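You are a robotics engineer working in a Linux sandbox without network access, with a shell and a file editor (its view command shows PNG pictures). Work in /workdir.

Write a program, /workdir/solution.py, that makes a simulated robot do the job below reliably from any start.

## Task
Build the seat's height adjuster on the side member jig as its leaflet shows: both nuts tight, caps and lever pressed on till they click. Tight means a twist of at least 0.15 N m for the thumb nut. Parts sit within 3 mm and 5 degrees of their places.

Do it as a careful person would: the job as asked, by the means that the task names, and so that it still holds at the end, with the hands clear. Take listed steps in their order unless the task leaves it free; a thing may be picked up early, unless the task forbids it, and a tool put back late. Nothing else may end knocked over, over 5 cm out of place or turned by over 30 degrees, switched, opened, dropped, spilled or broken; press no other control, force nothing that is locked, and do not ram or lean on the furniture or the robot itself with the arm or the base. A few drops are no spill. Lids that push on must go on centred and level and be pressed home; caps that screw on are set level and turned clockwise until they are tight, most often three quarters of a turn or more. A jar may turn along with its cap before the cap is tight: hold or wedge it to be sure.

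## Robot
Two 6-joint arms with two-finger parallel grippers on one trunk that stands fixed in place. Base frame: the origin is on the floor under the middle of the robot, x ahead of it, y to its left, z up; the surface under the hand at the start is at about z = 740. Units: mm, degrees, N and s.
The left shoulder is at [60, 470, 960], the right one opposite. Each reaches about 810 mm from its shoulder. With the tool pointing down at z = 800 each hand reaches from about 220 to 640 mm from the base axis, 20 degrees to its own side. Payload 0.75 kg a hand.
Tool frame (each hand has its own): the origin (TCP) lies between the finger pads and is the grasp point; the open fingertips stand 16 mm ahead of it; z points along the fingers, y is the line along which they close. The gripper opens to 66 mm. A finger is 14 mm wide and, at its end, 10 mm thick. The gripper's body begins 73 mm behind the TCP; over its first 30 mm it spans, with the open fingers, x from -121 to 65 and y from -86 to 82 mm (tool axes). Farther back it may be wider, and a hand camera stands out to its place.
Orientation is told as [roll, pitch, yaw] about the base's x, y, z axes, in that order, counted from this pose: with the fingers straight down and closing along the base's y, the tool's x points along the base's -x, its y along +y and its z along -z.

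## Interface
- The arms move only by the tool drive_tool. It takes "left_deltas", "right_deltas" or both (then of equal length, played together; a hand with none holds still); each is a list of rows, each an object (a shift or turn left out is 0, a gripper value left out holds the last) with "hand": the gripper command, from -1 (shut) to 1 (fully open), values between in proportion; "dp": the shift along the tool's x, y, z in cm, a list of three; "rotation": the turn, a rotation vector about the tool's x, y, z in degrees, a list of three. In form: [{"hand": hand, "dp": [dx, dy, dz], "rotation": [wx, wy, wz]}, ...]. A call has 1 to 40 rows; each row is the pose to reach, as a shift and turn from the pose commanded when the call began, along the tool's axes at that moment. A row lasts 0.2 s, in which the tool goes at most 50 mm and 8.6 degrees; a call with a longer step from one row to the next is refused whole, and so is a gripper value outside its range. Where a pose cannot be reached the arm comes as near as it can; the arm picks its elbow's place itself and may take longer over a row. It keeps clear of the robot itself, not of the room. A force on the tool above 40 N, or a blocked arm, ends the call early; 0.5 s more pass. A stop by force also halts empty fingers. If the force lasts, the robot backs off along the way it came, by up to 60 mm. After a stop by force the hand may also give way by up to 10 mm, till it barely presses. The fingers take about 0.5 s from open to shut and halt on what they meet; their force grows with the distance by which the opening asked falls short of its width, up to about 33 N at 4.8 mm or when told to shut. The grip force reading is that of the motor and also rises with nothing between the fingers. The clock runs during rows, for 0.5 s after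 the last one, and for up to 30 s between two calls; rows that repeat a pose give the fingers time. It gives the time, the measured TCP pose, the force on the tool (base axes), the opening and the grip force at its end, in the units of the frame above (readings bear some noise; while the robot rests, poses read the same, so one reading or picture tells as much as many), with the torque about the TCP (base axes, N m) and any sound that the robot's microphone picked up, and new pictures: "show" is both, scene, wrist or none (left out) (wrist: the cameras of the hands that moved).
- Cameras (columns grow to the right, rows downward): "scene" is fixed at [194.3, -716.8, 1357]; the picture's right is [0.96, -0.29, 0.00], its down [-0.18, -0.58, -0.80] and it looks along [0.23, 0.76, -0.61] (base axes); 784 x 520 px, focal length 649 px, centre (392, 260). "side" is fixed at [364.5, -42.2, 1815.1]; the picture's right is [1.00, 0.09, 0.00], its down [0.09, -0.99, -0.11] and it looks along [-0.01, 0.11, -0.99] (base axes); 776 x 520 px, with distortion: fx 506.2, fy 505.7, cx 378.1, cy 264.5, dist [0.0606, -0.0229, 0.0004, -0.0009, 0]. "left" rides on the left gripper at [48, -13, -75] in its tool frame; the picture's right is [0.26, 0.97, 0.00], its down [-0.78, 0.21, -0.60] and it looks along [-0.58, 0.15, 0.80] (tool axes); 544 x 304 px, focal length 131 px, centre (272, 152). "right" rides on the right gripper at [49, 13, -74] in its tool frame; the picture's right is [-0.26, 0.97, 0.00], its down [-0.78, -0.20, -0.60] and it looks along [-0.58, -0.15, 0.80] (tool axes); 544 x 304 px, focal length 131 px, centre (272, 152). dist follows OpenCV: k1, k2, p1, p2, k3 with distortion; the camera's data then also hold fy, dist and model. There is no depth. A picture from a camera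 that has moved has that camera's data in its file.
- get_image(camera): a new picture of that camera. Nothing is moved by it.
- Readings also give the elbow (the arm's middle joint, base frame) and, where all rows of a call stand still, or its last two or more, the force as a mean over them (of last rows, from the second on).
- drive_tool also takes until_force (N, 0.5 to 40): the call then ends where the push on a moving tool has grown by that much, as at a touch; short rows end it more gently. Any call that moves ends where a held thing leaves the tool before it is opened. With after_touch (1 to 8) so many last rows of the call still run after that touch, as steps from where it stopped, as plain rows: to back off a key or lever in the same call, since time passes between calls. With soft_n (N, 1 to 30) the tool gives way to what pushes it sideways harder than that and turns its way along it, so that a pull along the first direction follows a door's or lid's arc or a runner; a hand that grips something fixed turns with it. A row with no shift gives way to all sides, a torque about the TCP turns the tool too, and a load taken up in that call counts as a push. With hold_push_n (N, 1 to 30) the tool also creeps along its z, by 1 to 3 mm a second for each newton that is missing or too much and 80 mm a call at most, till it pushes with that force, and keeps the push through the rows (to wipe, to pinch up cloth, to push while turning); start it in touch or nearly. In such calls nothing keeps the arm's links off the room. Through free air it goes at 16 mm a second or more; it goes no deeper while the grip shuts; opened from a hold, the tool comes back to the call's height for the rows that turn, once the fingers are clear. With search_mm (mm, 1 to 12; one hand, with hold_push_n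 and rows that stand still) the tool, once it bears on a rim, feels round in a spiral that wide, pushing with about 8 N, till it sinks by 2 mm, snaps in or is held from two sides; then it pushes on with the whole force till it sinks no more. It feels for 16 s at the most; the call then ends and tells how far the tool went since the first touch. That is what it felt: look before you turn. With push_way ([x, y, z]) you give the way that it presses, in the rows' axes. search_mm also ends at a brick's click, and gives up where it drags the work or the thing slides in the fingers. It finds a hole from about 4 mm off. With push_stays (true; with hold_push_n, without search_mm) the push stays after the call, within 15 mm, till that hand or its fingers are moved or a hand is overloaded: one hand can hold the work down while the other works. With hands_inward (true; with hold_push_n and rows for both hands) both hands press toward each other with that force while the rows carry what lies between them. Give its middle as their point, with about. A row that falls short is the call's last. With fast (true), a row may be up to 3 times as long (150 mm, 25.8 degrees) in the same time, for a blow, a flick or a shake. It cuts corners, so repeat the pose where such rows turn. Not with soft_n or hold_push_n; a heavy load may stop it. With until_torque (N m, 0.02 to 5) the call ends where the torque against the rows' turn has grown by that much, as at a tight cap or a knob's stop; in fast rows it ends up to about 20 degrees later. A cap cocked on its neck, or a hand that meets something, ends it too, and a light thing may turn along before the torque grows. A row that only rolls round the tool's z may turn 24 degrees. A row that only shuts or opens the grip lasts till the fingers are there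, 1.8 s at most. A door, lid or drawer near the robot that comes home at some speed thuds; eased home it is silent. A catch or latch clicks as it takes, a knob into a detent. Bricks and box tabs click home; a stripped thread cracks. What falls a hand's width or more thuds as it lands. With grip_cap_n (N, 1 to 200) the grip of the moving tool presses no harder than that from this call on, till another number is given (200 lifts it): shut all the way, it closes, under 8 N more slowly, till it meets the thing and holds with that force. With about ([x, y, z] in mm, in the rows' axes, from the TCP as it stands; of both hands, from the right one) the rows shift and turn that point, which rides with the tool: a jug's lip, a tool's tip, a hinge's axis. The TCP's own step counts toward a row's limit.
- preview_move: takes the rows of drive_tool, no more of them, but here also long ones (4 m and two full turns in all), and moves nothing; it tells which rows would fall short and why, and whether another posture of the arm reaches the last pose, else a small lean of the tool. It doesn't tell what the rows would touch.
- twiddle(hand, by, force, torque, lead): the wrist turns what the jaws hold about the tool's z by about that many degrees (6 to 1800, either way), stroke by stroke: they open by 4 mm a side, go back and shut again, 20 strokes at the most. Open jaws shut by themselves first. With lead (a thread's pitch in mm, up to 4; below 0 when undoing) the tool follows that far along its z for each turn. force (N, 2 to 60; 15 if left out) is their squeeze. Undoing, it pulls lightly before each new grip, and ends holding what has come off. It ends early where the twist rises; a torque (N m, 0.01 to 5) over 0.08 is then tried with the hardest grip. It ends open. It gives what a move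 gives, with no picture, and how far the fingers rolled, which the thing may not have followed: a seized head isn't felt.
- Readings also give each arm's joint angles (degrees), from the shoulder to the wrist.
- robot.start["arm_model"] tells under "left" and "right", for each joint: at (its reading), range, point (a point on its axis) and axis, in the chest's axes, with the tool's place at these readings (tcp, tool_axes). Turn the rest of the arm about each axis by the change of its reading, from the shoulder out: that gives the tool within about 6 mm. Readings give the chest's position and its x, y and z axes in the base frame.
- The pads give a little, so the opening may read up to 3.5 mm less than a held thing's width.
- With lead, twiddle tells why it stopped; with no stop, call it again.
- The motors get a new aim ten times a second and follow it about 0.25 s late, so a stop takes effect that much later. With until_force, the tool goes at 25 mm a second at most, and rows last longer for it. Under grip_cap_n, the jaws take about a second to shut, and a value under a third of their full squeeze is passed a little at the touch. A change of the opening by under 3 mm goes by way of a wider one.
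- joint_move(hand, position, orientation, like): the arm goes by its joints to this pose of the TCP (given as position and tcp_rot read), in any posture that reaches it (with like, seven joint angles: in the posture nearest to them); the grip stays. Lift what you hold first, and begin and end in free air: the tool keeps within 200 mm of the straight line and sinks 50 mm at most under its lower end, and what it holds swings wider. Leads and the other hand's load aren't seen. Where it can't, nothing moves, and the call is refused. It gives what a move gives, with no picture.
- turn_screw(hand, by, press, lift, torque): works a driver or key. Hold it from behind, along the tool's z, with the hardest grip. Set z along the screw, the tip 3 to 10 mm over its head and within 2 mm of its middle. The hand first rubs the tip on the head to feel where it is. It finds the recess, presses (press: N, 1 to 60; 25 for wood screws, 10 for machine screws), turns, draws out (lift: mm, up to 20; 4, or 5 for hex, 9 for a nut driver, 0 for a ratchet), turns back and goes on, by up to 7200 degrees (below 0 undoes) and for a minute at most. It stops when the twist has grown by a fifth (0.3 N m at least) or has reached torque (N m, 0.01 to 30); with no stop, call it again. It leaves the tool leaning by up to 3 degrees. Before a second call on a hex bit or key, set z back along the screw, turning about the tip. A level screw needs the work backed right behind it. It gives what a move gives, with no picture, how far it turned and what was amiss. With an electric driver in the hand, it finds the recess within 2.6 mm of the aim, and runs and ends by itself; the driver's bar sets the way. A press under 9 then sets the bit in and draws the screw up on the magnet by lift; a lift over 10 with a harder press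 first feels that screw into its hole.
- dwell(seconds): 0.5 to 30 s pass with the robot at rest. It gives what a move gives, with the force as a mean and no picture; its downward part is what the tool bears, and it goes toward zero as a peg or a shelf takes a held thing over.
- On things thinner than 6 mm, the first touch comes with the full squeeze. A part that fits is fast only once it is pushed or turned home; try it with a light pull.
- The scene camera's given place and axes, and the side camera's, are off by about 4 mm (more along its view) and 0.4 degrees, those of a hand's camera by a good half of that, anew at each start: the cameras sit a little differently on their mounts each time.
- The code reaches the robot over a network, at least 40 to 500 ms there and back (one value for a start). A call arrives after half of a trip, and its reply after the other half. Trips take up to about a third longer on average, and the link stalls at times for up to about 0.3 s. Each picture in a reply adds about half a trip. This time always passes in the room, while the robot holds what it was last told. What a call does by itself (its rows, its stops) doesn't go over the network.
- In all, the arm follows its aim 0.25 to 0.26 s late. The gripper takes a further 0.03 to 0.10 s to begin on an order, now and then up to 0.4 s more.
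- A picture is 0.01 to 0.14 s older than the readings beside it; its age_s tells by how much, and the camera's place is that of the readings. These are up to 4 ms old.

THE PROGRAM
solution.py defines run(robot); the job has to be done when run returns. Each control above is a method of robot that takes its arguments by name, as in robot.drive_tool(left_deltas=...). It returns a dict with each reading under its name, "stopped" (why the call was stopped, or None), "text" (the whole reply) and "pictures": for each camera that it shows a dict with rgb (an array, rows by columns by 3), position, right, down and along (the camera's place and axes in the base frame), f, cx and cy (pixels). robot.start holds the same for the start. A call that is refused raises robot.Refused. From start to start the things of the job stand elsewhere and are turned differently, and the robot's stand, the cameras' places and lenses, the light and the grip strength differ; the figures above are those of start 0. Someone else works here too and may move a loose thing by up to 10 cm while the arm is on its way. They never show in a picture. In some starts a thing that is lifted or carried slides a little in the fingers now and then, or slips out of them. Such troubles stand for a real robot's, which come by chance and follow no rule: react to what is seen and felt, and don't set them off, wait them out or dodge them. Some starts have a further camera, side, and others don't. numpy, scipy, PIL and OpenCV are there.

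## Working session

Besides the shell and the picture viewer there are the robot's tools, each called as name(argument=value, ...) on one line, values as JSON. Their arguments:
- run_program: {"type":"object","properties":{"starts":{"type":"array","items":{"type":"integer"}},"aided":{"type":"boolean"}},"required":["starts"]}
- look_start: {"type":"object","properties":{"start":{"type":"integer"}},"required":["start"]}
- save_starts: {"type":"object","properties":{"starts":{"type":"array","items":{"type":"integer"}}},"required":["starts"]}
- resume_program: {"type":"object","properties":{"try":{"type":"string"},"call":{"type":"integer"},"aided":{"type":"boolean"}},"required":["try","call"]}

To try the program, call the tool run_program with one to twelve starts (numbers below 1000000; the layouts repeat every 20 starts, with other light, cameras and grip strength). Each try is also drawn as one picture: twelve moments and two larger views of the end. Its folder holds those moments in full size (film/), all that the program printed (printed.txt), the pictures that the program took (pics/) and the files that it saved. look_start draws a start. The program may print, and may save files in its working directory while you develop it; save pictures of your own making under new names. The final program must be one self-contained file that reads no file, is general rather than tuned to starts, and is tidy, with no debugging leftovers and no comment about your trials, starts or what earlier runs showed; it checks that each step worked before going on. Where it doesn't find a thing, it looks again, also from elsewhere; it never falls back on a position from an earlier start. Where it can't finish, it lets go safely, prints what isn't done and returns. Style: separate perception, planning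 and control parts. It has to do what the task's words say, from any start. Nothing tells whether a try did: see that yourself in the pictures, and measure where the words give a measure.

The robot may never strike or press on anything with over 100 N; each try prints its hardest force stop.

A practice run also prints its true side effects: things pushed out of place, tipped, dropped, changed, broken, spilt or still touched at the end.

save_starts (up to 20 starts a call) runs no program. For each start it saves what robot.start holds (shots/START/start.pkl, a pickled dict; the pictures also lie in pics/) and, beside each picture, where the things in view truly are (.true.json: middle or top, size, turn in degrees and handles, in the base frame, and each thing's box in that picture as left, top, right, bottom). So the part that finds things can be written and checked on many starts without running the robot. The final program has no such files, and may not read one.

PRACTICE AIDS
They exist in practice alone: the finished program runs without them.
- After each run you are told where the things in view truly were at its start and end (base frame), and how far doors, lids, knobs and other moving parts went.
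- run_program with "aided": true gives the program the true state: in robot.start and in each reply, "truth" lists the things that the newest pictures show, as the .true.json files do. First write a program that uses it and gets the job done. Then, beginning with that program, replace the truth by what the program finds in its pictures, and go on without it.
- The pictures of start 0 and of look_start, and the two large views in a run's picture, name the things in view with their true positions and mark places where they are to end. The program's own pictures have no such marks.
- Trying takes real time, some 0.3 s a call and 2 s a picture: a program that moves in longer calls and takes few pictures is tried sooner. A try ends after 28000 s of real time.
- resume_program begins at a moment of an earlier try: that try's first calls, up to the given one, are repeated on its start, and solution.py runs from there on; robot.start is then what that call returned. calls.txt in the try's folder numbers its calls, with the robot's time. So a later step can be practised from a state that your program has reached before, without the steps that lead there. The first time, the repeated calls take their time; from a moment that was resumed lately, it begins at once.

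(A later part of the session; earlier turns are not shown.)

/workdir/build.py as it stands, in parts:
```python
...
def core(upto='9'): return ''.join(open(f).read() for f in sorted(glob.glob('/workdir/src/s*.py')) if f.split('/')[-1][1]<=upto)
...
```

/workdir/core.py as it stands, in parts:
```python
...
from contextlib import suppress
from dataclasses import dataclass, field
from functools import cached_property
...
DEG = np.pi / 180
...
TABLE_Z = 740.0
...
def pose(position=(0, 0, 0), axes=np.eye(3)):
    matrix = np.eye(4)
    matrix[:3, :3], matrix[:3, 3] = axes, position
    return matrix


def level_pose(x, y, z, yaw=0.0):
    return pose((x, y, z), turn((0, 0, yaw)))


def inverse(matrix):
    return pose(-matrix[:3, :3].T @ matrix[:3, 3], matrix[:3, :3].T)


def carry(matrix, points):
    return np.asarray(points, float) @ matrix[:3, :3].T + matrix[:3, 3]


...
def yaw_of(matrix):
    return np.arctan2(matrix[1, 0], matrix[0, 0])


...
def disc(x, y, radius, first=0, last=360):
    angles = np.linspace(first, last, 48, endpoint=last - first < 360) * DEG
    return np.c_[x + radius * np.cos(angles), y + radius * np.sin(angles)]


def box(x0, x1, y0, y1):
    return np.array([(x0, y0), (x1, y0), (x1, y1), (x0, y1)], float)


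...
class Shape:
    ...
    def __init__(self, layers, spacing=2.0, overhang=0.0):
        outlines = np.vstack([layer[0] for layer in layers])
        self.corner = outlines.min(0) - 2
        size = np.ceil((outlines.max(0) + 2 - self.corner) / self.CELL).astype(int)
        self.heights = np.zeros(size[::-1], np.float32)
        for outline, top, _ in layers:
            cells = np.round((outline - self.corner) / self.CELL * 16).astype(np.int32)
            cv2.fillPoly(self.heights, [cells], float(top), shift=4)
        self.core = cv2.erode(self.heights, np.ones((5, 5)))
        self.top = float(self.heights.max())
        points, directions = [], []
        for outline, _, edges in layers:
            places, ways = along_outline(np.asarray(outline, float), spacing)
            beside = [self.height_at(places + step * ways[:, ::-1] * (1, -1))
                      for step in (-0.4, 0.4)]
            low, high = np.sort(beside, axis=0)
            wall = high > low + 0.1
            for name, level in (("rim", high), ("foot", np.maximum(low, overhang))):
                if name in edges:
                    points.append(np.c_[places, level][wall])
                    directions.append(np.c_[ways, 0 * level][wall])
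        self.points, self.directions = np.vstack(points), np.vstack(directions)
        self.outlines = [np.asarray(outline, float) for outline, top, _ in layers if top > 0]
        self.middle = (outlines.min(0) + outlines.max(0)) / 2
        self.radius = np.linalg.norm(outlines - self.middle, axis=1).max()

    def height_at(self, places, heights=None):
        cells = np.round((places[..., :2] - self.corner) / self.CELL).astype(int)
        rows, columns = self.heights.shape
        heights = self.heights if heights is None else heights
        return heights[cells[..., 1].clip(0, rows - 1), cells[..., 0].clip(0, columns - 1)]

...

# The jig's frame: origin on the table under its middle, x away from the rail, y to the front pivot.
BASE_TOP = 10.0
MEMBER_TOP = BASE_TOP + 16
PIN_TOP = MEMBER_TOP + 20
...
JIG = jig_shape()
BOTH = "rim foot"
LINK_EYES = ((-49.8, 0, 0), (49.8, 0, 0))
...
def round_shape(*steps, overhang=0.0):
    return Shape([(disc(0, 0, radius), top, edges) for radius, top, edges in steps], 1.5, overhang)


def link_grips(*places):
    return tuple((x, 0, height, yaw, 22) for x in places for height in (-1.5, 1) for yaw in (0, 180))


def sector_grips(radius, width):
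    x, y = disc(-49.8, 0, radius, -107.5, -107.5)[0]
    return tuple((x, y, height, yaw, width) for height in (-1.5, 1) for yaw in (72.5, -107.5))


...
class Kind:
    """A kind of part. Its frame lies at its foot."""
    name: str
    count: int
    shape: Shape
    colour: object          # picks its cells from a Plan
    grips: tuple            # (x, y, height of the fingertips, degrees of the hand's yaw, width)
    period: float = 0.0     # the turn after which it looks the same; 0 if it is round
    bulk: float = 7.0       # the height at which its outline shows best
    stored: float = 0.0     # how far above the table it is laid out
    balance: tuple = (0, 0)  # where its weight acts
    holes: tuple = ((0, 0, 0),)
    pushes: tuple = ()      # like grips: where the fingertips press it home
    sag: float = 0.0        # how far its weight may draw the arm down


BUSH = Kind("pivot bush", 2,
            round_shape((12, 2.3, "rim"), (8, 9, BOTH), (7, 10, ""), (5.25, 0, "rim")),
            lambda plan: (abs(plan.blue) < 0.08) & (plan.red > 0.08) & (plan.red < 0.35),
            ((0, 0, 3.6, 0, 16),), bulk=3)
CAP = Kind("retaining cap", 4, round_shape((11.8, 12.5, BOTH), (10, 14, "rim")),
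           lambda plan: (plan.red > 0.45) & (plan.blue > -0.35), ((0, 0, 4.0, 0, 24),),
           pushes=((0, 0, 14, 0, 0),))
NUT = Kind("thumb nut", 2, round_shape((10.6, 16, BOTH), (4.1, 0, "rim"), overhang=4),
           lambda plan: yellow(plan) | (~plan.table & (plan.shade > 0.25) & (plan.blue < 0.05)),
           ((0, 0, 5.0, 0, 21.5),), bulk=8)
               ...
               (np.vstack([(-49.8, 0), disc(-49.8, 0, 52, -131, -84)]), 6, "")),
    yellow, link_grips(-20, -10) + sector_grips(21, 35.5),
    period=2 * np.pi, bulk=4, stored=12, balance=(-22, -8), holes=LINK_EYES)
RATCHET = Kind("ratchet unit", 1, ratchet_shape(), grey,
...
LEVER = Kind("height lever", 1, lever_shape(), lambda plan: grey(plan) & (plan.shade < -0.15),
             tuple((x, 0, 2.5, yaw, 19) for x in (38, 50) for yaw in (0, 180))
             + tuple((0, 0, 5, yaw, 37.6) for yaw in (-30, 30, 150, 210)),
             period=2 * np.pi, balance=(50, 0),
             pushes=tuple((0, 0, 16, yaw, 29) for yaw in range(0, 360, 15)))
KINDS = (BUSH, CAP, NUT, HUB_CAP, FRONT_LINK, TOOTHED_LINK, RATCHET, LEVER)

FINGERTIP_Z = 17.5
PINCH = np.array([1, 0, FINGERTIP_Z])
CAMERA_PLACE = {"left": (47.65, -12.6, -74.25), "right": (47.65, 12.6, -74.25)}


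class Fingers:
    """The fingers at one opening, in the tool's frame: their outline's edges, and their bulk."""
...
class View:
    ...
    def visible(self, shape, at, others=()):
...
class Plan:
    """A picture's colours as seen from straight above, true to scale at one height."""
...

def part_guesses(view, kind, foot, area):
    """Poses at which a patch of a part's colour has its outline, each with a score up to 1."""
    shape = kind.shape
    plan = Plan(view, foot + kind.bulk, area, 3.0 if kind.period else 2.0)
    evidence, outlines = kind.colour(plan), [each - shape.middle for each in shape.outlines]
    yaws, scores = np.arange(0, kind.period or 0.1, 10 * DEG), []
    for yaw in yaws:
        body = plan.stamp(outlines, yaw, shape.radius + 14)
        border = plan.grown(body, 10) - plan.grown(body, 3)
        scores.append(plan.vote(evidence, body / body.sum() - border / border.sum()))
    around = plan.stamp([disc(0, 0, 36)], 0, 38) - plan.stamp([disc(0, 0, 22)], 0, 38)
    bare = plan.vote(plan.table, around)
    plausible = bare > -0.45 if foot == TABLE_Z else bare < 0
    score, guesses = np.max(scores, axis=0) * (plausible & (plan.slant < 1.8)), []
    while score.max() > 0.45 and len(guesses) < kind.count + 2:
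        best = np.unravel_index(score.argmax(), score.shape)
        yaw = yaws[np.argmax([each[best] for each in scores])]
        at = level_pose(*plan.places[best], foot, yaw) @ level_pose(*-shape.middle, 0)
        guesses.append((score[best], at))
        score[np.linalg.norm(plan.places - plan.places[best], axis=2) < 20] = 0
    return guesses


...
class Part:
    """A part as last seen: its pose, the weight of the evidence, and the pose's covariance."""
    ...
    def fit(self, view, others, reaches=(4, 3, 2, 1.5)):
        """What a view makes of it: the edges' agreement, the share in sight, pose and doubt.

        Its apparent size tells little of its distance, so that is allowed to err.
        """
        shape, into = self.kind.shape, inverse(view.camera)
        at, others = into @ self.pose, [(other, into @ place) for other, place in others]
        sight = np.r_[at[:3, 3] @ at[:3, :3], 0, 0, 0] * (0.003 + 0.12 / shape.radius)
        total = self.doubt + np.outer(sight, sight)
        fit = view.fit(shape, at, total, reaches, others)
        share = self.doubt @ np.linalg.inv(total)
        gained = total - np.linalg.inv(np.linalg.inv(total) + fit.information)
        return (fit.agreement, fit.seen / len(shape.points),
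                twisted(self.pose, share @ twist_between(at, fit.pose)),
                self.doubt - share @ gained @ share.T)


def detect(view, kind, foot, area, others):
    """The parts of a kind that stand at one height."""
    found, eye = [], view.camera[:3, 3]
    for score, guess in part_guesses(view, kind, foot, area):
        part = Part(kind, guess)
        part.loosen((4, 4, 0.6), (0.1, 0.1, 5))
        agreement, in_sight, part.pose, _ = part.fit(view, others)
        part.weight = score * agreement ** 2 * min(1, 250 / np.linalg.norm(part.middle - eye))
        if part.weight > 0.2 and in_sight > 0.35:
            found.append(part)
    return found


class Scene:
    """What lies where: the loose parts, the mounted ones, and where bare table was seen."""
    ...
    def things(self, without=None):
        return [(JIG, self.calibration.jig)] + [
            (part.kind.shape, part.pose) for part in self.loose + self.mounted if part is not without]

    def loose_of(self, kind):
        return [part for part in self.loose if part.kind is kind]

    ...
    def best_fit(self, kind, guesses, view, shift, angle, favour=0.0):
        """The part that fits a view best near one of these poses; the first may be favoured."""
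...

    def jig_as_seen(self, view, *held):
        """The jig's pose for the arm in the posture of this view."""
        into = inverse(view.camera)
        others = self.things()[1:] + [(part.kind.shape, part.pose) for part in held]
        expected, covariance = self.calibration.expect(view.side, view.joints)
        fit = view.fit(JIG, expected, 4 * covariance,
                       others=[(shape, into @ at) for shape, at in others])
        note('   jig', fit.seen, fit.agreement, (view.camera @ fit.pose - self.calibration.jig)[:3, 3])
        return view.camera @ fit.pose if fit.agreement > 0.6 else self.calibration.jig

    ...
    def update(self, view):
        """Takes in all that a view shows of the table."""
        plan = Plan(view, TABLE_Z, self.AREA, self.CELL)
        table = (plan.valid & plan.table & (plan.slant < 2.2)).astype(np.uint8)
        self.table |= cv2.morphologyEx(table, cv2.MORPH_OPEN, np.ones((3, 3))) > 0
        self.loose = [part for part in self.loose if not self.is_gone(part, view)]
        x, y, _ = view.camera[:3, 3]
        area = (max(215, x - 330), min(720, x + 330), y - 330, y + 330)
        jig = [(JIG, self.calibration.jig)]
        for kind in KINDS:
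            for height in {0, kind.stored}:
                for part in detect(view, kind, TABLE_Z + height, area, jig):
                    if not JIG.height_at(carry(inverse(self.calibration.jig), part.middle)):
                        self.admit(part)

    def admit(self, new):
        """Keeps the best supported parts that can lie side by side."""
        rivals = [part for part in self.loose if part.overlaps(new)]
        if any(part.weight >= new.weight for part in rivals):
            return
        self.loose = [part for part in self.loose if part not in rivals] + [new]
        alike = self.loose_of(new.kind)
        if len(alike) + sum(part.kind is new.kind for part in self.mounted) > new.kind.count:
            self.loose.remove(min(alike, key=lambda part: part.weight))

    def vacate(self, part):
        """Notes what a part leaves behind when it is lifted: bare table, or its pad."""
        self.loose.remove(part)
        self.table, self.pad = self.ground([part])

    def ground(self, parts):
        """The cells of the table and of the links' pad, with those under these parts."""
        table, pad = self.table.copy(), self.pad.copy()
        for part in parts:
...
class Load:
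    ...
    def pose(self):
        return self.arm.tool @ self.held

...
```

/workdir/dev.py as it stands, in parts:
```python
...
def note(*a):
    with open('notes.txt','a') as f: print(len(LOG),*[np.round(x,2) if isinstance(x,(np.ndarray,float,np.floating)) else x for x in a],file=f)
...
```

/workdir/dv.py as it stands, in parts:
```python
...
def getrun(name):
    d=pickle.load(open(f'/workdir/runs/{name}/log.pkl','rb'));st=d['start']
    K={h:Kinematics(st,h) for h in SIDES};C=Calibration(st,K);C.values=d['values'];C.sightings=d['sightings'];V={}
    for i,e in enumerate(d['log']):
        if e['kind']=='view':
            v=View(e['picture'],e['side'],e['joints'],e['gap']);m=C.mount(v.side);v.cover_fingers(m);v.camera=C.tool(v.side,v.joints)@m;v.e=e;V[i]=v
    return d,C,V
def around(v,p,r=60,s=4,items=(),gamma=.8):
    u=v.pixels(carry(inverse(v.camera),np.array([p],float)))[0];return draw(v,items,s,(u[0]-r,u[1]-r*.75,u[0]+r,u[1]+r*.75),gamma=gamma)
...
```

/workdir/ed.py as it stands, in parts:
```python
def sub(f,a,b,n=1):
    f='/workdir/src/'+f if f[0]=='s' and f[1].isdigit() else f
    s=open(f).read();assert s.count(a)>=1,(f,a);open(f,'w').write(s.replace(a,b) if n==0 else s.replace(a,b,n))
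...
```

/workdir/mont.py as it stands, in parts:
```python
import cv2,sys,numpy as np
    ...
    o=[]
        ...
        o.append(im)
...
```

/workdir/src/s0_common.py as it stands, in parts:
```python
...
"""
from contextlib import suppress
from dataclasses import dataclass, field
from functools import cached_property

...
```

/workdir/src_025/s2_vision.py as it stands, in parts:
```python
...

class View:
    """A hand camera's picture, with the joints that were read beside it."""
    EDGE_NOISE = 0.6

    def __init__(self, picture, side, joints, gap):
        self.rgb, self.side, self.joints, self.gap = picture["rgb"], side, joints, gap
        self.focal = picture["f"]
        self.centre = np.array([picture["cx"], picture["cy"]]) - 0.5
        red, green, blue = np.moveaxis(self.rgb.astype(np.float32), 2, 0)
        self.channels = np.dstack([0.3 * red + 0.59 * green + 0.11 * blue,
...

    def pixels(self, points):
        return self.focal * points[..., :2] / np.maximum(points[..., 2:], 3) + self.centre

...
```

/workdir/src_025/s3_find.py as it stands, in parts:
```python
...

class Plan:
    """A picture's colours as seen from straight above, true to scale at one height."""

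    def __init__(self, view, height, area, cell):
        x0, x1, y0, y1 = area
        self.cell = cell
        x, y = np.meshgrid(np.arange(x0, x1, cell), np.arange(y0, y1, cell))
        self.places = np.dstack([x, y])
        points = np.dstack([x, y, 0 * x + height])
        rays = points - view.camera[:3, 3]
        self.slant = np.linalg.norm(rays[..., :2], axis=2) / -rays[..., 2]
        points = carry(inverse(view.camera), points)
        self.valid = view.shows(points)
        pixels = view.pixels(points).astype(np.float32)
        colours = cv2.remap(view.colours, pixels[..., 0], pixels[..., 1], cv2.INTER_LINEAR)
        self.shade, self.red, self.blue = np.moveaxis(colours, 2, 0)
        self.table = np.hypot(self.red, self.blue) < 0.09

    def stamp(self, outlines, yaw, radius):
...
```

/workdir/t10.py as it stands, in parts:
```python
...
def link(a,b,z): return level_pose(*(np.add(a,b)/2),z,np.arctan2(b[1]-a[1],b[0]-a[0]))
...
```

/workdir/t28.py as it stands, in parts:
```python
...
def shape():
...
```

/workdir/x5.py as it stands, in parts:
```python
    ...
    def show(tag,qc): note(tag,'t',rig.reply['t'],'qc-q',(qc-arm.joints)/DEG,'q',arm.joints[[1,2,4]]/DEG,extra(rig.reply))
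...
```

View /workdir/v/a.png

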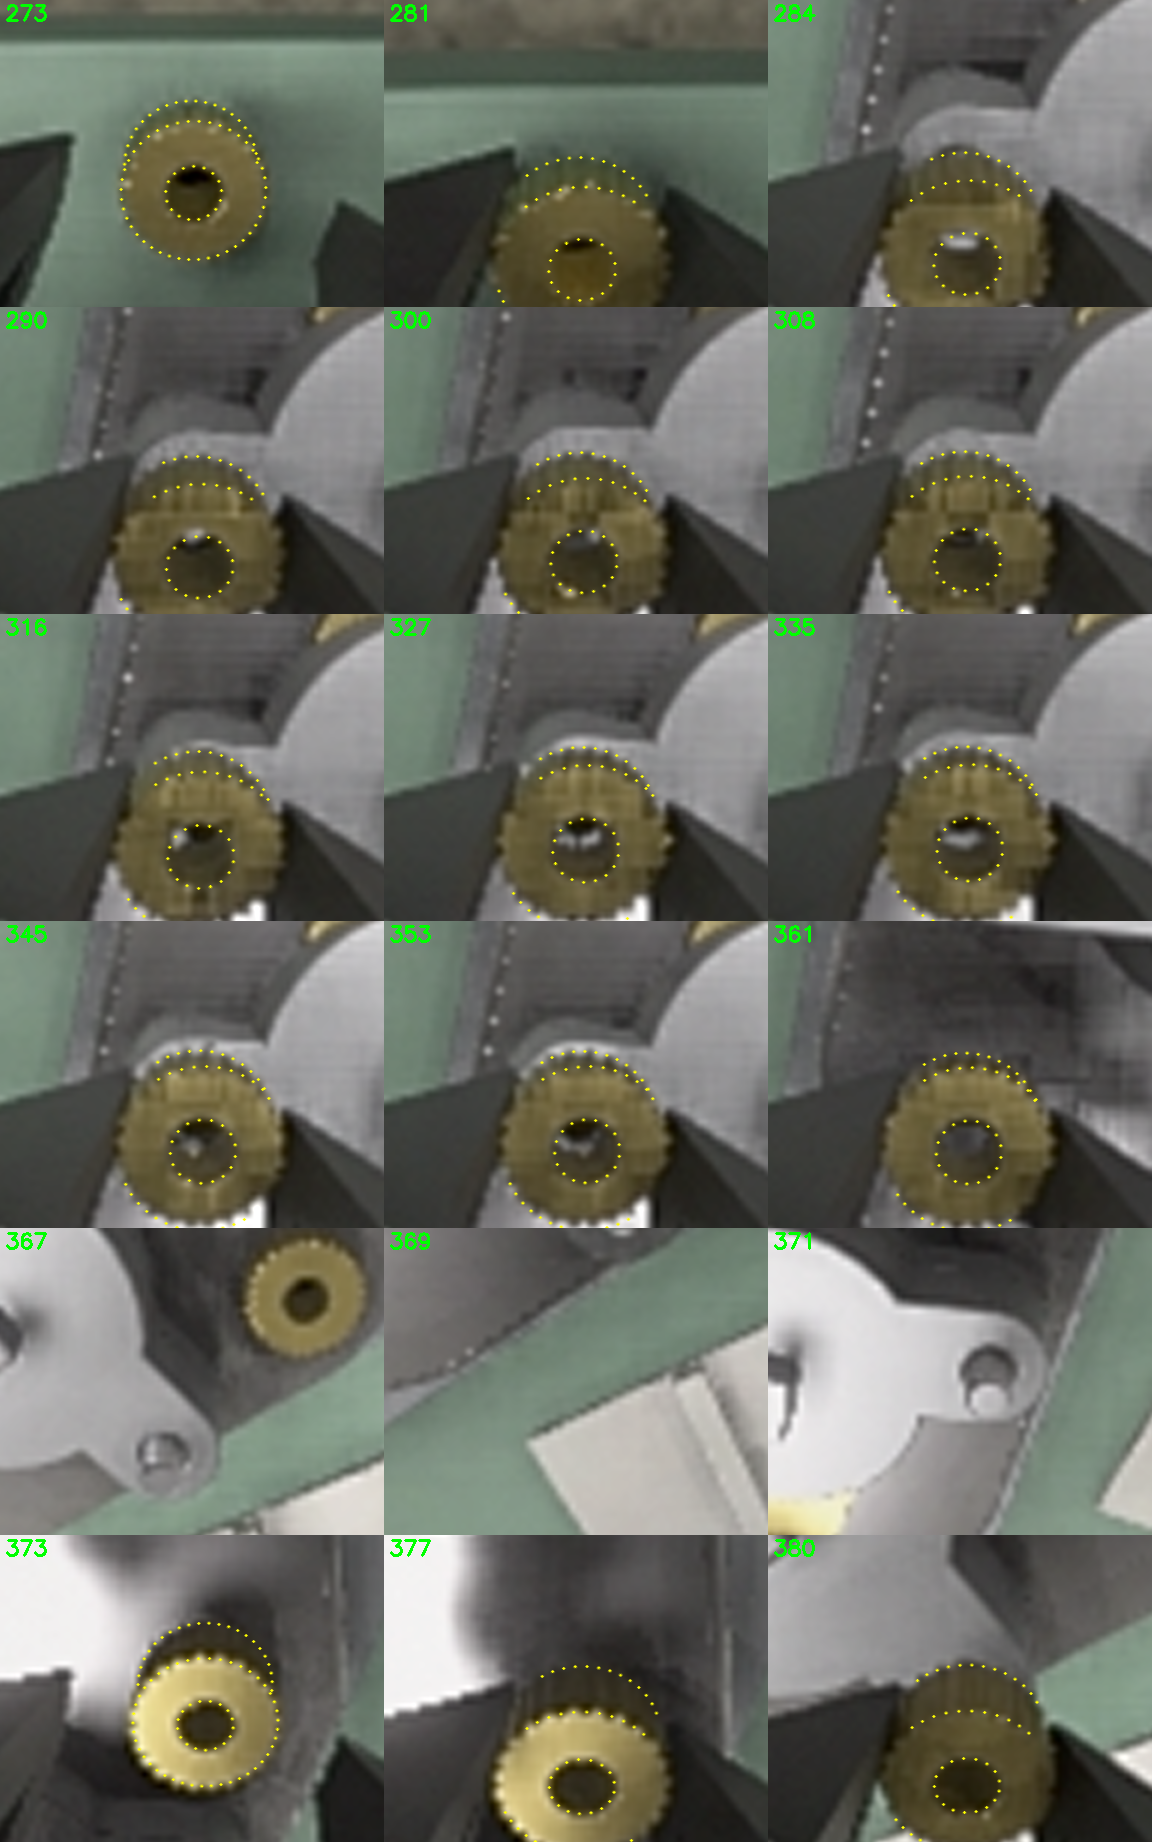

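```bash
cd /workdir; cp -r src src_029; cat ed.py t10.py
```

```text
def sub(f,a,b,n=1):
    f='/workdir/src/'+f if f[0]=='s' and f[1].isdigit() else f
    s=open(f).read();assert s.count(a)>=1,(f,a);open(f,'w').write(s.replace(a,b) if n==0 else s.replace(a,b,n))
def cut(f,a,b,new):
    f='/workdir/src/'+f;s=open(f).read();i=s.index(a);j=s.index(b,i+1) if b else len(s);open(f,'w').write(s[:i]+new+s[j:])
from dv import *
import time
from lay import truth
J=pickle.load(open('jigs.pkl','rb'))
KN={k.name:k for k in KINDS}
def mypose(t):
    F=level_pose(*t['centre'][:2],t['foot_top_z'][0],t['yaw']*DEG)
    return F@{'toothed link':level_pose(9.5,17,0),'ratchet unit':level_pose(0,0,0,np.pi/2),'height lever':level_pose(54.5,0,0,np.pi)}.get(t['name'],np.eye(4)) if KN[t['name']].period else level_pose(*F[:3,3])
def link(a,b,z): return level_pose(*(np.add(a,b)/2),z,np.arctan2(b[1]-a[1],b[0]-a[0]))
SEATS=[(BUSH,level_pose(*p,26),20) for p in(REAR_PIN,FRONT_PIN)]+[(TOOTHED_LINK,link(REAR_PIN,REAR_RAIL_PIN,28.3),18),(FRONT_LINK,link(FRONT_PIN,FRONT_RAIL_PIN,28.3),18)]+[(CAP,level_pose(*p,36),10) for p in(REAR_PIN,FRONT_PIN,REAR_RAIL_PIN,FRONT_RAIL_PIN)]+[(RATCHET,level_pose(30,-18,26),40)]+[(NUT,level_pose(*p,55),11) for p in STUDS]+[(LEVER,level_pose(30,-18,55,np.pi/2),12),(HUB_CAP,level_pose(30,-18,66),5)]
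def tl(T): return int(round(np.degrees(np.arccos(-T[2,2]))))
if __name__=='__main__':
  for s in map(int,sys.argv[1:]) if sys.argv[1:] else range(20):
    st=shot(s);K={h:Kinematics(st,h) for h in SIDES};C=Calibration(st,K);C.values[-4:-2]=J[s][:2];S=Scene(C);t0=time.time()
    for t in truth(s):
        if t['name'] in KN: S.loose.append(Part(KN[t['name']],mypose(t)))
    x,y=np.moveaxis(S.places,2,0);S.table=(x>232)&(y<J[s][1]+450)&~((x>J[s][0]+285)&(abs(y-J[s][1]-60)<230))
    for p in S.loose:
        if p.kind.stored:S.table&=~(abs(S.local(p.pose)-(0,-8))<(90,45)).all(2)
    out=[];q5=180
    for k,seat,rise in SEATS:
        goal=C.jig@seat;cands=[p for p in S.loose if p.kind is k]
        if not cands: out.append('?');continue
        p=min(cands,key=lambda p:np.linalg.norm(p.middle-goal[:3,3]));o=''
        for n in range(3):
            leg=Planner(S,p).first_leg(goal,rise+5)
            if not np.isfinite(leg.cost): o+='FAIL';S.vacate(p);break
            a=p.pose@leg.picking;dest=(goal if leg.rest is None else leg.rest)@leg.spin;b=dest@leg.placing;k_=K[leg.side]
            q=np.array(sweep(k_,*[k_.joints(within_reach(k_,raised(T,TRAVEL_Z-z))) for T,z in((a,p.pose[2,3]),(b,dest[2,3]))],30))/DEG;q5=min(q5,q[:,4].min())
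            if abs(np.diff(q,axis=0)).max(initial=0)>12:o+='JUMP';print(q)
            o+=f'{leg.side[0]}{tl(a)}'+(f'/{tl(b)}' if tl(a)!=tl(b) else'')+('' if leg.rest is None else 'm' if dest[2,3]>750 else 't');S.vacate(p);p.pose=dest
            if leg.rest is None:break
            S.loose.append(p)
        p.pose=goal;S.mounted.append(p);out.append(k.name[:2]+':'+o)
    print(s,int(J[s][1]),*out,'q5 %d %.0fs'%(q5,time.time()-t0),flush=True)
```

```bash
cd /workdir; cat > e1.py <<'E'
from ed import *
sub('s0_common.py','from dataclasses import dataclass, field','from dataclasses import dataclass, field, replace')
# ---- shapes
sub('s1_shapes.py','''        self.outlines = [np.asarray''','''        self.showing = len(self.points)
        self.outlines = [np.asarray''')
sub('s1_shapes.py','''

# The jig's frame:''','''

class Roller(Shape):
    """A turned part on its side, made of drums (radius, start, end) along x.

    Of its points only those on its outline show.
    """

    def __init__(self, *drums):
        self.drums, self.axis = drums, max(radius for radius, _, _ in drums)
        super().__init__([(box(start, end, -radius, radius), self.axis + radius, "rim")
                          for radius, start, end in drums])
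        ring, points, directions = disc(0, 0, 1), [], []
        for radius, start, end in drums:
            for x in (start, *np.arange(start + 1, end, 1.4), end):
                points.append(np.insert(radius * ring + (0, self.axis), 0, x, axis=1))
                directions.append(np.insert(ring[:, ::-1] * (-1, 1), 0, 0, axis=1)
                                  if x in (start, end) else np.tile((1, 0, 0), (len(ring), 1)))
        self.points, self.directions, self.showing = np.vstack(points), np.vstack(directions), 70

    def hides(self, points, eye):
        """Which points lie inside its outline as seen from the eye."""
        rays, aside = eye - points, points[:, 1:] - (0, self.axis)
        nearest = -(aside * rays[:, 1:]).sum(1) / (rays[:, 1:] ** 2).sum(1)
        hidden = np.zeros(len(points), bool)
        for radius, start, end in self.drums:
            faces = (np.array([[start + 0.03], [end - 0.03]]) - points[:, 0]) / (rays[:, 0] + 1e-9)
            passing = aside + rays[:, 1:] * np.clip(nearest, *np.sort(faces, axis=0))[:, None]
            hidden |= np.linalg.norm(passing, axis=1) < radius - 0.03
        return hidden


# The jig's frame:''')
sub('s1_shapes.py','''    return tuple((x, y, height, yaw, width) for height in (-1.5, 1) for yaw in (72.5, -107.5))''',
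'''    return tuple((x, y, height, yaw, width) for height in (-4.5, -1.5) for yaw in (72.5, -107.5))''')
sub('s1_shapes.py','''    sag: float = 0.0        # how far its weight may draw the arm down
''','''    sag: float = 0.0        # how far its weight may draw the arm down
    makeshifts: tuple = ()  # grips that serve to bring it within reach, but hardly to mount it
    righted: object = None  # for a toppled part: the kind that a quarter turn about y makes of it

    @cached_property
    def spins(self):
        """The turns about its upright axis that leave it looking the same."""
        return np.array([level_pose(0, 0, 0, yaw) for yaw in
                         np.arange(0, 2 * np.pi - 0.01, self.period or 15 * DEG)])
''')
sub('s1_shapes.py','''    yellow, link_grips(-20, -10) + sector_grips(21, 35.5),
    period=2 * np.pi, bulk=4, stored=12, balance=(-22, -8), holes=LINK_EYES)''','''    yellow, link_grips(-20, -10), makeshifts=sector_grips(21, 35.5),
    period=2 * np.pi, bulk=4, stored=12, balance=(-22, -8), holes=LINK_EYES)''')
sub('s1_shapes.py','''RATCHET, LEVER)

''','''RATCHET, LEVER)
LYING_NUT = replace(NUT, shape=Roller((8, -8, -4), (10.6, -4, 8)), period=2 * np.pi, righted=NUT,
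                    grips=tuple((-1, 0, 3.5, yaw, 21.5) for yaw in (0, 180)))
UPTURNED_NUT = replace(NUT, shape=round_shape((10.6, 12, BOTH), (8, 16, "rim"), (4.1, 0, "rim")),
                       righted=LYING_NUT, grips=tuple((-2, 0, 1.5, yaw, 21.5) for yaw in (0, 180)))
TOPPLED = (LYING_NUT, UPTURNED_NUT)

''')
# ---- finding
sub('s3_find.py','fit.seen / len(shape.points)','fit.seen / shape.showing')
sub('s3_find.py','if part.kind is kind]','if part.kind.name == kind.name]')
sub('s3_find.py','sum(part.kind is new.kind for part in self.mounted) > new.kind.count:',
 'sum(part.kind.name == new.kind.name\n                            for part in self.mounted) > new.kind.count:')
sub('s3_find.py','''    def jig_as_seen(''','''    def best_posture(self, name, at, view):
        """The part that fits a view best about a pose, be it upright or toppled."""
        parts = []
        for kind in (kind for kind in KINDS + TOPPLED if kind.name == name):
            yaws = range(0, 360, 30) if kind is LYING_NUT else (0,)
            guesses = [at @ level_pose(0, 0, 0, yaw * DEG) for yaw in yaws]
            parts.append(self.best_fit(kind, guesses, view, (3, 3, 0.4), (0.1, 0.1, 10)))
        note('   postures', [round(part.agreement, 2) for part in parts])
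        return max(parts, key=lambda part: part.agreement - 0.06 * (part.kind in TOPPLED))

    def reconsider(self, part, view):
        """Tells whether a close view shows a part to lie in another way than was thought."""
        if part.agreement > 0.88 or all(kind.name != part.kind.name for kind in TOPPLED):
            return False
        self.loose.remove(part)
        best = self.best_posture(part.kind.name, part.pose, view)
        differs = best.agreement > max(part.agreement + 0.08, 0.6) and (
            best.kind is not part.kind or best.kind is LYING_NUT and best.pose[:3, 0] @ part.pose[:3, 0] < 0.9)
        self.loose.append(best if differs else part)
        return differs

    def jig_as_seen(''')
sub('s3_find.py','''        x, y, _ = view.camera[:3, 3]
        area = (max(215, x - 330), min(720, x + 330), y - 330, y + 330)
        jig = [(JIG, self.calibration.jig)]
        for kind in KINDS:
            for height in {0, kind.stored}:
                for part in detect(view, kind, TABLE_Z + height, area, jig):
                    if not JIG.height_at(carry(inverse(self.calibration.jig), part.middle)):
                        self.admit(part)
''','''        jig = [(JIG, self.calibration.jig)]
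        for kind in KINDS:
            for height in {0, kind.stored}:
                for part in detect(view, kind, TABLE_Z + height, jig):
                    if not JIG.height_at(carry(inverse(self.calibration.jig), part.middle)):
                        self.admit(part)

    def comb(self, kind, view):
        """Looks harder for a part that was lost: it may have toppled, or lie on the jig."""
        for foot in TABLE_Z + np.array([0, BASE_TOP, MEMBER_TOP]):
            for _, guess in part_guesses(view, kind, foot):
                near = np.linalg.norm(guess[:3, 3] - view.camera[:3, 3]) < 260
                if near and abs(self.level_under(Part(kind, guess)) - foot) < 3:
                    part = self.best_posture(kind.name, guess, view)
                    part.weight = 0.5 * part.agreement
                    if part.agreement > 0.75:
                        self.admit(part)

    def level_under(self, part):
        """How high the known things stand under a part."""
        points = (carry(part.pose, part.kind.shape.points) * 2 + part.middle) / 3
        tops = [np.where(own > 0, own + at[2, 3], TABLE_Z) for shape, at in self.things()
                for own in [shape.height_at(carry(inverse(at), points))]]
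        return np.percentile(np.max(tops, axis=0), 70)
''')
sub('s3_find.py','''def part_guesses(view, kind, foot, area):''','''def part_guesses(view, kind, foot):''')
sub('s3_find.py','''    shape = kind.shape
    plan = Plan(view, foot + kind.bulk''','''    shape, (x, y, _) = kind.shape, view.camera[:3, 3]
    area = (max(215, x - 330), min(720, x + 330), y - 330, y + 330)
    plan = Plan(view, foot + kind.bulk''')
sub('s3_find.py','else bare < 0\n','else bare < 0.2\n')
sub('s3_find.py','def detect(view, kind, foot, area, others):','def detect(view, kind, foot, others):')
sub('s3_find.py','part_guesses(view, kind, foot, area):','part_guesses(view, kind, foot):')
E
python3 e1.py; sed -i 's/else bare < 0.2$/else bare < 0.2 * (foot != TABLE_Z + kind.stored)/' src/s3_find.py; grep -n "plausible =" src/s3_find.py
cat > t33.py <<'E'
from dv import *
import core,time
core.note=lambda *a:print(*a)
d,C,V=getrun('029_start313');S=Scene(C);ims=[]
for i,v in V.items():
    if i<410 or not v.e.get('parts') or KINDS[v.e['parts'][-1][0]] is not NUT or v.gap<30: continue
    at=v.camera@v.e['parts'][-1][1];at=level_pose(*at[:2,3],TABLE_Z);t0=time.time()
    p=S.best_posture('thumb nut',at,v);into=inverse(v.camera)@p.pose
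    print(i,p.kind in TOPPLED,p.pose[:3,3],yaw_of(p.pose)/DEG,v.visible(p.kind.shape,into).sum(),time.time()-t0)
    ims.append(cv2.resize(around(v,carry(p.pose,(0,0,10)),22,6,[(p.kind.shape,into)]),(264,198)))
ims+=[0*ims[0]]*(-len(ims)%5)
cv2.imwrite('v/a.png',np.vstack([np.hstack(ims[i:i+5]) for i in range(0,len(ims),5)]))
E
python3 t33.py
```

```text
86:    plausible = bare > -0.45 if foot == TABLE_Z else bare < 0.2 * (foot != TABLE_Z + kind.stored)
   postures [np.float64(0.96), np.float64(0.77), np.float64(0.6)]
416 False [ 565.83 -168.74  739.96] 6.184193580408999e-07 83 0.35546207427978516
   postures [np.float64(0.98), np.float64(0.88), np.float64(0.67)]
418 False [ 564.21 -168.6   739.9 ] -3.8686193552402775e-06 85 0.4028890132904053
   postures [np.float64(0.78), np.float64(0.79), np.float64(0.72)]
434 False [ 559.4  -174.22  739.97] -3.6969564857083204e-07 83 0.3973231315612793
   postures [np.float64(0.65), np.float64(0.76), np.float64(0.65)]
436 True [ 557.62 -173.23  739.93] 122.99134859788313 82 0.37029504776000977
   postures [np.float64(0.71), np.float64(0.74), np.float64(0.74)]
445 False [ 559.99 -175.58  740.01] 1.8614605157206562e-06 83 0.3849644660949707
   postures [np.float64(0.58), np.float64(0.63), np.float64(0.7)]
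447 True [ 559.01 -174.71  739.91] 9.540000600994388e-07 117 0.3554718494415283
   postures [np.float64(0.7), np.float64(0.79), np.float64(0.69)]
454 True [ 557.93 -175.55  739.86] -60.4152109901608 82 0.35688185691833496
   postures [np.float64(0.65), np.float64(0.61), np.float64(0.68)]
456 False [ 559.79 -176.68  739.98] 1.1979933949145275e-06 85 0.34598588943481445
   postures [np.float64(0.63), np.float64(0.85), np.float64(0.69)]
465 True [ 560.6  -176.35  740.01] 118.30201187784068 82 0.38675999641418457
   postures [np.float64(0.51), np.float64(0.84), np.float64(0.58)]
467 True [ 556.85 -177.25  739.82] -64.00211671327085 82 0.39379143714904785
   postures [np.float64(0.7), np.float64(0.83), np.float64(0.7)]
476 True [ 557.95 -175.31  739.89] -63.09228819271923 82 0.3731234073638916
   postures [np.float64(0.64), np.float64(0.6), np.float64(0.66)]
479 False [ 558.93 -176.91  739.83] 1.853198159947553e-06 85 0.3827855587005615
   postures [np.float64(0.63), np.float64(0.94), np.float64(0.68)]
488 True [ 558.   -177.12  739.95] -60.87594229299518 82 0.3585631847381592
   postures [np.float64(0.62), np.float64(0.72), np.float64(0.67)]
490 True [ 558.87 -178.54  739.95] -148.40384400976492 74 0.38367271423339844
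```

View /workdir/v/a.png

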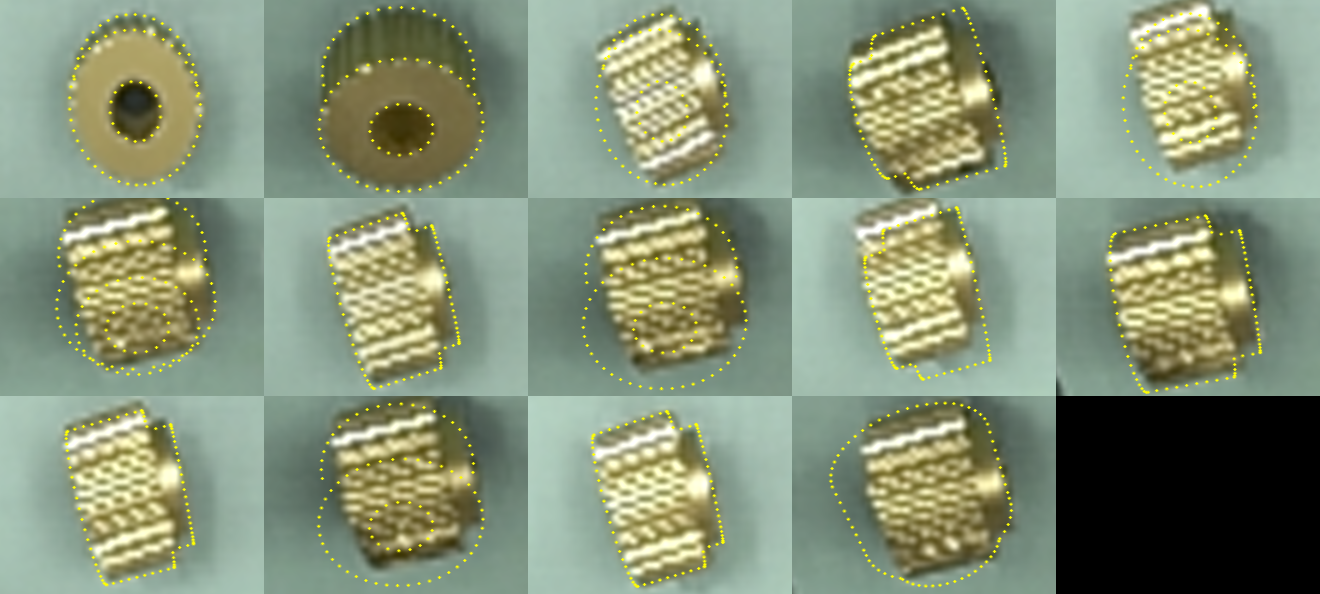

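```bash
cd /workdir; cat > e2.py <<'E'
from ed import *
sub('s0_common.py','from contextlib import suppress\n','from contextlib import suppress\nfrom copy import copy\n')
sub('s2_vision.py','''class View:
''','''class Colours:
    """A map of colours, relative to the table's."""

    def __init__(self, colours):
        self.shade, self.red, self.blue = np.moveaxis(colours, 2, 0)
        self.table = np.hypot(self.red, self.blue) < 0.09


class View:
''')
sub('s2_vision.py','''    def pixels(self, points):''','''    def silhouettes(self, colour):
        """This view with nothing in it but the patches of one colour, without their glints."""
        mask = colour(Colours(self.colours)).astype(np.float32)
        mask = cv2.morphologyEx(mask, cv2.MORPH_CLOSE, np.ones((3, 3)))
        view = copy(self)
        view.channels = np.dstack([40 * cv2.GaussianBlur(mask, (0, 0), 0.8)] * 3)
        return view

    def pixels(self, points):''')
sub('s3_find.py','class Plan:','class Plan(Colours):')
sub('s3_find.py','''        colours = cv2.remap(view.colours, pixels[..., 0], pixels[..., 1], cv2.INTER_LINEAR)
        self.shade, self.red, self.blue = np.moveaxis(colours, 2, 0)
        self.table = np.hypot(self.red, self.blue) < 0.09
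''','''        super().__init__(cv2.remap(view.colours, pixels[..., 0], pixels[..., 1], cv2.INTER_LINEAR))
''')
sub('s3_find.py','''            parts.append(self.best_fit(kind, guesses, view, (3''','''            shown = view.silhouettes(kind.colour) if kind is LYING_NUT else view
            parts.append(self.best_fit(kind, guesses, shown, (3''')
sub('s3_find.py','[round(part.agreement, 2) for','[round(float(part.agreement), 2) for')
E
python3 e2.py; sed -i 's/^    ims.append(cv2.resize(around(v,carry/    w=v.silhouettes(NUT.colour);w.rgb=(.6*v.rgb+2.5*w.channels*(0,0,1)).clip(0,255);v=w\n&/' t33.py; python3 t33.py
```

```text
   postures [0.96, 0.6, 0.6]
416 False [ 565.83 -168.74  739.96] 6.184193580408999e-07 83 0.26295948028564453
   postures [0.98, 0.78, 0.67]
418 False [ 564.21 -168.6   739.9 ] -3.8686193552402775e-06 85 0.3086674213409424
   postures [0.78, 0.83, 0.72]
434 False [ 559.4  -174.22  739.97] -3.6969564857083204e-07 83 0.23674845695495605
   postures [0.65, 0.77, 0.65]
436 True [ 557.07 -172.48  739.89] -49.19860285046996 82 0.3434758186340332
   postures [0.71, 0.77, 0.74]
445 False [ 559.99 -175.58  740.01] 1.8614605157206562e-06 83 0.34683966636657715
   postures [0.58, 0.67, 0.7]
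447 True [ 559.01 -174.71  739.91] 9.540000600994388e-07 117 0.35823798179626465
   postures [0.7, 0.85, 0.69]
454 True [ 557.27 -175.65  740.03] -62.09070206366629 82 0.36000871658325195
   postures [0.65, 0.6, 0.68]
456 False [ 559.79 -176.68  739.98] 1.1979933949145275e-06 85 0.30187511444091797
   postures [0.63, 0.74, 0.69]
465 True [ 557.93 -177.12  740.03] -62.4243348835502 82 0.3628096580505371
   postures [0.51, 0.72, 0.58]
467 True [ 556.   -177.51  739.97] -58.99327951868765 82 0.35937952995300293
   postures [0.7, 0.79, 0.7]
476 True [ 557.26 -175.7   740.04] -61.87703380624428 82 0.33504438400268555
   postures [0.64, 0.64, 0.66]
479 False [ 558.93 -176.91  739.83] 1.853198159947553e-06 85 0.35101771354675293
   postures [0.63, 0.83, 0.68]
488 True [ 558.02 -176.78  740.04] -60.835333206353816 82 0.372011661529541
   postures [0.62, 0.76, 0.67]
490 True [ 556.   -176.77  739.98] -57.56290626005269 91 0.3677558898925781
```

View /workdir/v/a.png

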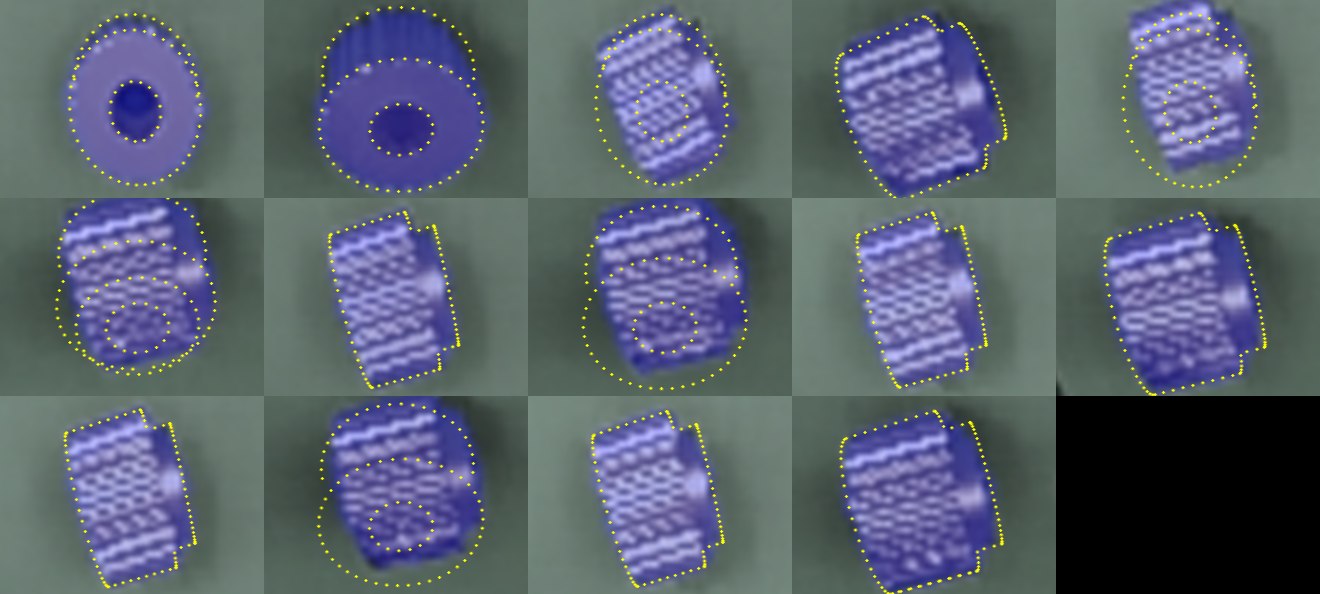

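```bash
cd /workdir; python3 - <<'E'
from ed import *
sub('s2_vision.py','''        view.channels = np.dstack([40 * cv2.GaussianBlur(mask, (0, 0), 0.8)] * 3)''',
'''        view.channels = np.dstack([40 * cv2.GaussianBlur(mask, (0, 0), 0.8) ** 3] * 3)''')
sub('s2_vision.py','''"""This view with nothing in it but the patches of one colour, without their glints."""''','''"""This view with only the patches of one colour, less their glints and their fringes."""''')
E
python3 t33.py | paste - - | cut -c1-110; sed -i 's/\*\* 3\] \* 3/** 5] * 3/' src/s2_vision.py;  python3 t33.py | paste - - | cut -c1-110
```

```text
   postures [0.96, 0.61, 0.6]	416 False [ 565.83 -168.74  739.96] 6.184193580408999e-07 83 0.31650233268737793
   postures [0.98, 0.7, 0.67]	418 False [ 564.21 -168.6   739.9 ] -3.8686193552402775e-06 85 0.268095493316650
   postures [0.78, 0.74, 0.72]	434 False [ 559.4  -174.22  739.97] -3.6969564857083204e-07 83 0.24765133857727
   postures [0.65, 0.68, 0.65]	436 False [ 559.75 -174.43  740.03] -1.0552649327817739e-07 85 0.24317121505737
   postures [0.71, 0.63, 0.74]	445 False [ 559.99 -175.58  740.01] 1.8614605157206562e-06 83 0.330401897430419
   postures [0.58, 0.7, 0.7]	447 True [ 554.96 -174.95  739.77] 120.07514686325882 91 0.3091568946838379
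   postures [0.7, 0.71, 0.69]	454 False [ 559.34 -176.56  739.94] -3.0505926914665545e-07 83 0.288058757781982
   postures [0.65, 0.63, 0.68]	456 False [ 559.79 -176.68  739.98] 1.1979933949145275e-06 85 0.302098035812377
   postures [0.63, 0.7, 0.69]	465 True [ 558.01 -177.45  739.9 ] -62.36722722806927 82 0.37081027030944824
   postures [0.51, 0.7, 0.58]	467 True [ 556.5  -177.95  739.82] 120.20906822889005 82 0.3510448932647705
   postures [0.7, 0.77, 0.7]	476 True [ 557.17 -175.61  739.89] -63.60703082786038 82 0.3443033695220947
   postures [0.64, 0.6, 0.66]	479 False [ 558.93 -176.91  739.83] 1.853198159947553e-06 85 0.388965368270874
   postures [0.63, 0.72, 0.68]	488 True [ 558.11 -176.91  739.91] -61.59190758731059 82 0.3173403739929199
   postures [0.62, 0.71, 0.67]	490 True [ 556.13 -176.6   739.73] -59.107421991891364 91 0.4142425060272217
   postures [0.96, 0.64, 0.6]	416 False [ 565.83 -168.74  739.96] 6.184193580408999e-07 83 0.38332104682922363
   postures [0.98, 0.62, 0.67]	418 False [ 564.21 -168.6   739.9 ] -3.8686193552402775e-06 85 0.36601495742797
   postures [0.78, 0.7, 0.72]	434 False [ 559.4  -174.22  739.97] -3.6969564857083204e-07 83 0.362688779830932
   postures [0.65, 0.68, 0.65]	436 False [ 559.75 -174.43  740.03] -1.0552649327817739e-07 85 0.34135675430297
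   postures [0.71, 0.55, 0.74]	445 False [ 559.99 -175.58  740.01] 1.8614605157206562e-06 83 0.312974214553833
   postures [0.58, 0.63, 0.7]	447 True [ 559.01 -174.71  739.91] 9.540000600994388e-07 117 0.3622474670410156
   postures [0.7, 0.61, 0.69]	454 False [ 559.34 -176.56  739.94] -3.0505926914665545e-07 83 0.312499046325683
   postures [0.65, 0.53, 0.68]	456 False [ 559.79 -176.68  739.98] 1.1979933949145275e-06 85 0.267034053802490
   postures [0.63, 0.68, 0.69]	465 False [ 559.38 -175.56  739.99] 9.879626440038524e-07 82 0.2883410453796386
   postures [0.51, 0.63, 0.58]	467 True [ 556.37 -177.93  739.78] 118.75177729546655 82 0.393080472946167
   postures [0.7, 0.72, 0.7]	476 False [ 559.49 -176.84  739.95] 1.3293520688247671e-06 83 0.3931746482849121
   postures [0.64, 0.51, 0.66]	479 False [ 558.93 -176.91  739.83] 1.853198159947553e-06 85 0.3916792869567871
   postures [0.63, 0.65, 0.68]	488 False [ 558.91 -177.85  739.95] 2.6386453047681137e-06 83 0.379291772842407
   postures [0.62, 0.67, 0.67]	490 False [ 558.78 -177.74  739.85] 1.4648110039290631e-06 85 0.389967679977417
```

```bash
cd /workdir; sed -i 's/0.8) \*\* 5\] \* 3/0.8)] * 3/' src/s2_vision.py; cat > t34.py <<'E'
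from dv import *
import core,time
core.note=lambda *a:0
d,C,V=getrun('029_start313');S=Scene(C);ims=[];data=[]
for i,v in V.items():
    if i<430 or not v.e.get('parts') or KINDS[v.e['parts'][-1][0]] is not NUT or v.gap<30: continue
    at=v.camera@v.e['parts'][-1][1];data.append((v,v.silhouettes(NUT.colour),level_pose(557,-176,TABLE_Z,-58*DEG)))
for R,r,a,b in ((10.6,8,-4,8),(10.2,8,-4,8),(11,8,-4,8),(10.6,7.3,-4,8),(10.6,8.7,-4,8),(10.6,8,-3,8),(10.6,8,-5,8),(10.6,8,-4,7.3),(10.6,8,-4,8.6),(11,8.5,-4,8.5)):
    k=replace(LYING_NUT,shape=Roller((r,-8,a),(R,a,b)));out=[]
    for j in (0,1):
        ps=[S.best_fit(k,[at@level_pose(x,y,0) for x in(-1,1) for y in (-2,2)],w[j],(3,3,.4),(.1,.1,10)) for *w,at in data];out+=[np.mean([p.agreement for p in ps[0::2]]),np.mean([p.agreement for p in ps[1::2]])]
    print(R,r,a,b,np.round(out,2))
    if not ims:
        for (v,w,at),p in list(zip(data,ps))[:6]:
            w.rgb=(6*w.channels).clip(0,255);ims.append(np.vstack([cv2.resize(around(x,carry(p.pose,(0,0,10)),20,8,[(k.shape,inverse(v.camera)@p.pose)]),(320,240)) for x in(v,w)]))
cv2.imwrite('v/a.png',np.hstack(ims[:4]))
E
python3 t34.py
```

```text
10.6 8 -4 8 [0.86 0.85 0.81 0.77]
10.2 8 -4 8 [0.9  0.84 0.7  0.68]
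11 8 -4 8 [0.86 0.85 0.82 0.76]
10.6 7.3 -4 8 [0.87 0.86 0.82 0.77]
10.6 8.7 -4 8 [0.85 0.8  0.77 0.73]
10.6 8 -3 8 [0.82 0.83 0.74 0.69]
10.6 8 -5 8 [0.86 0.86 0.86 0.82]
10.6 8 -4 7.3 [0.91 0.89 0.75 0.75]
10.6 8 -4 8.6 [0.81 0.76 0.79 0.72]
11 8.5 -4 8.5 [0.77 0.71 0.77 0.68]
```

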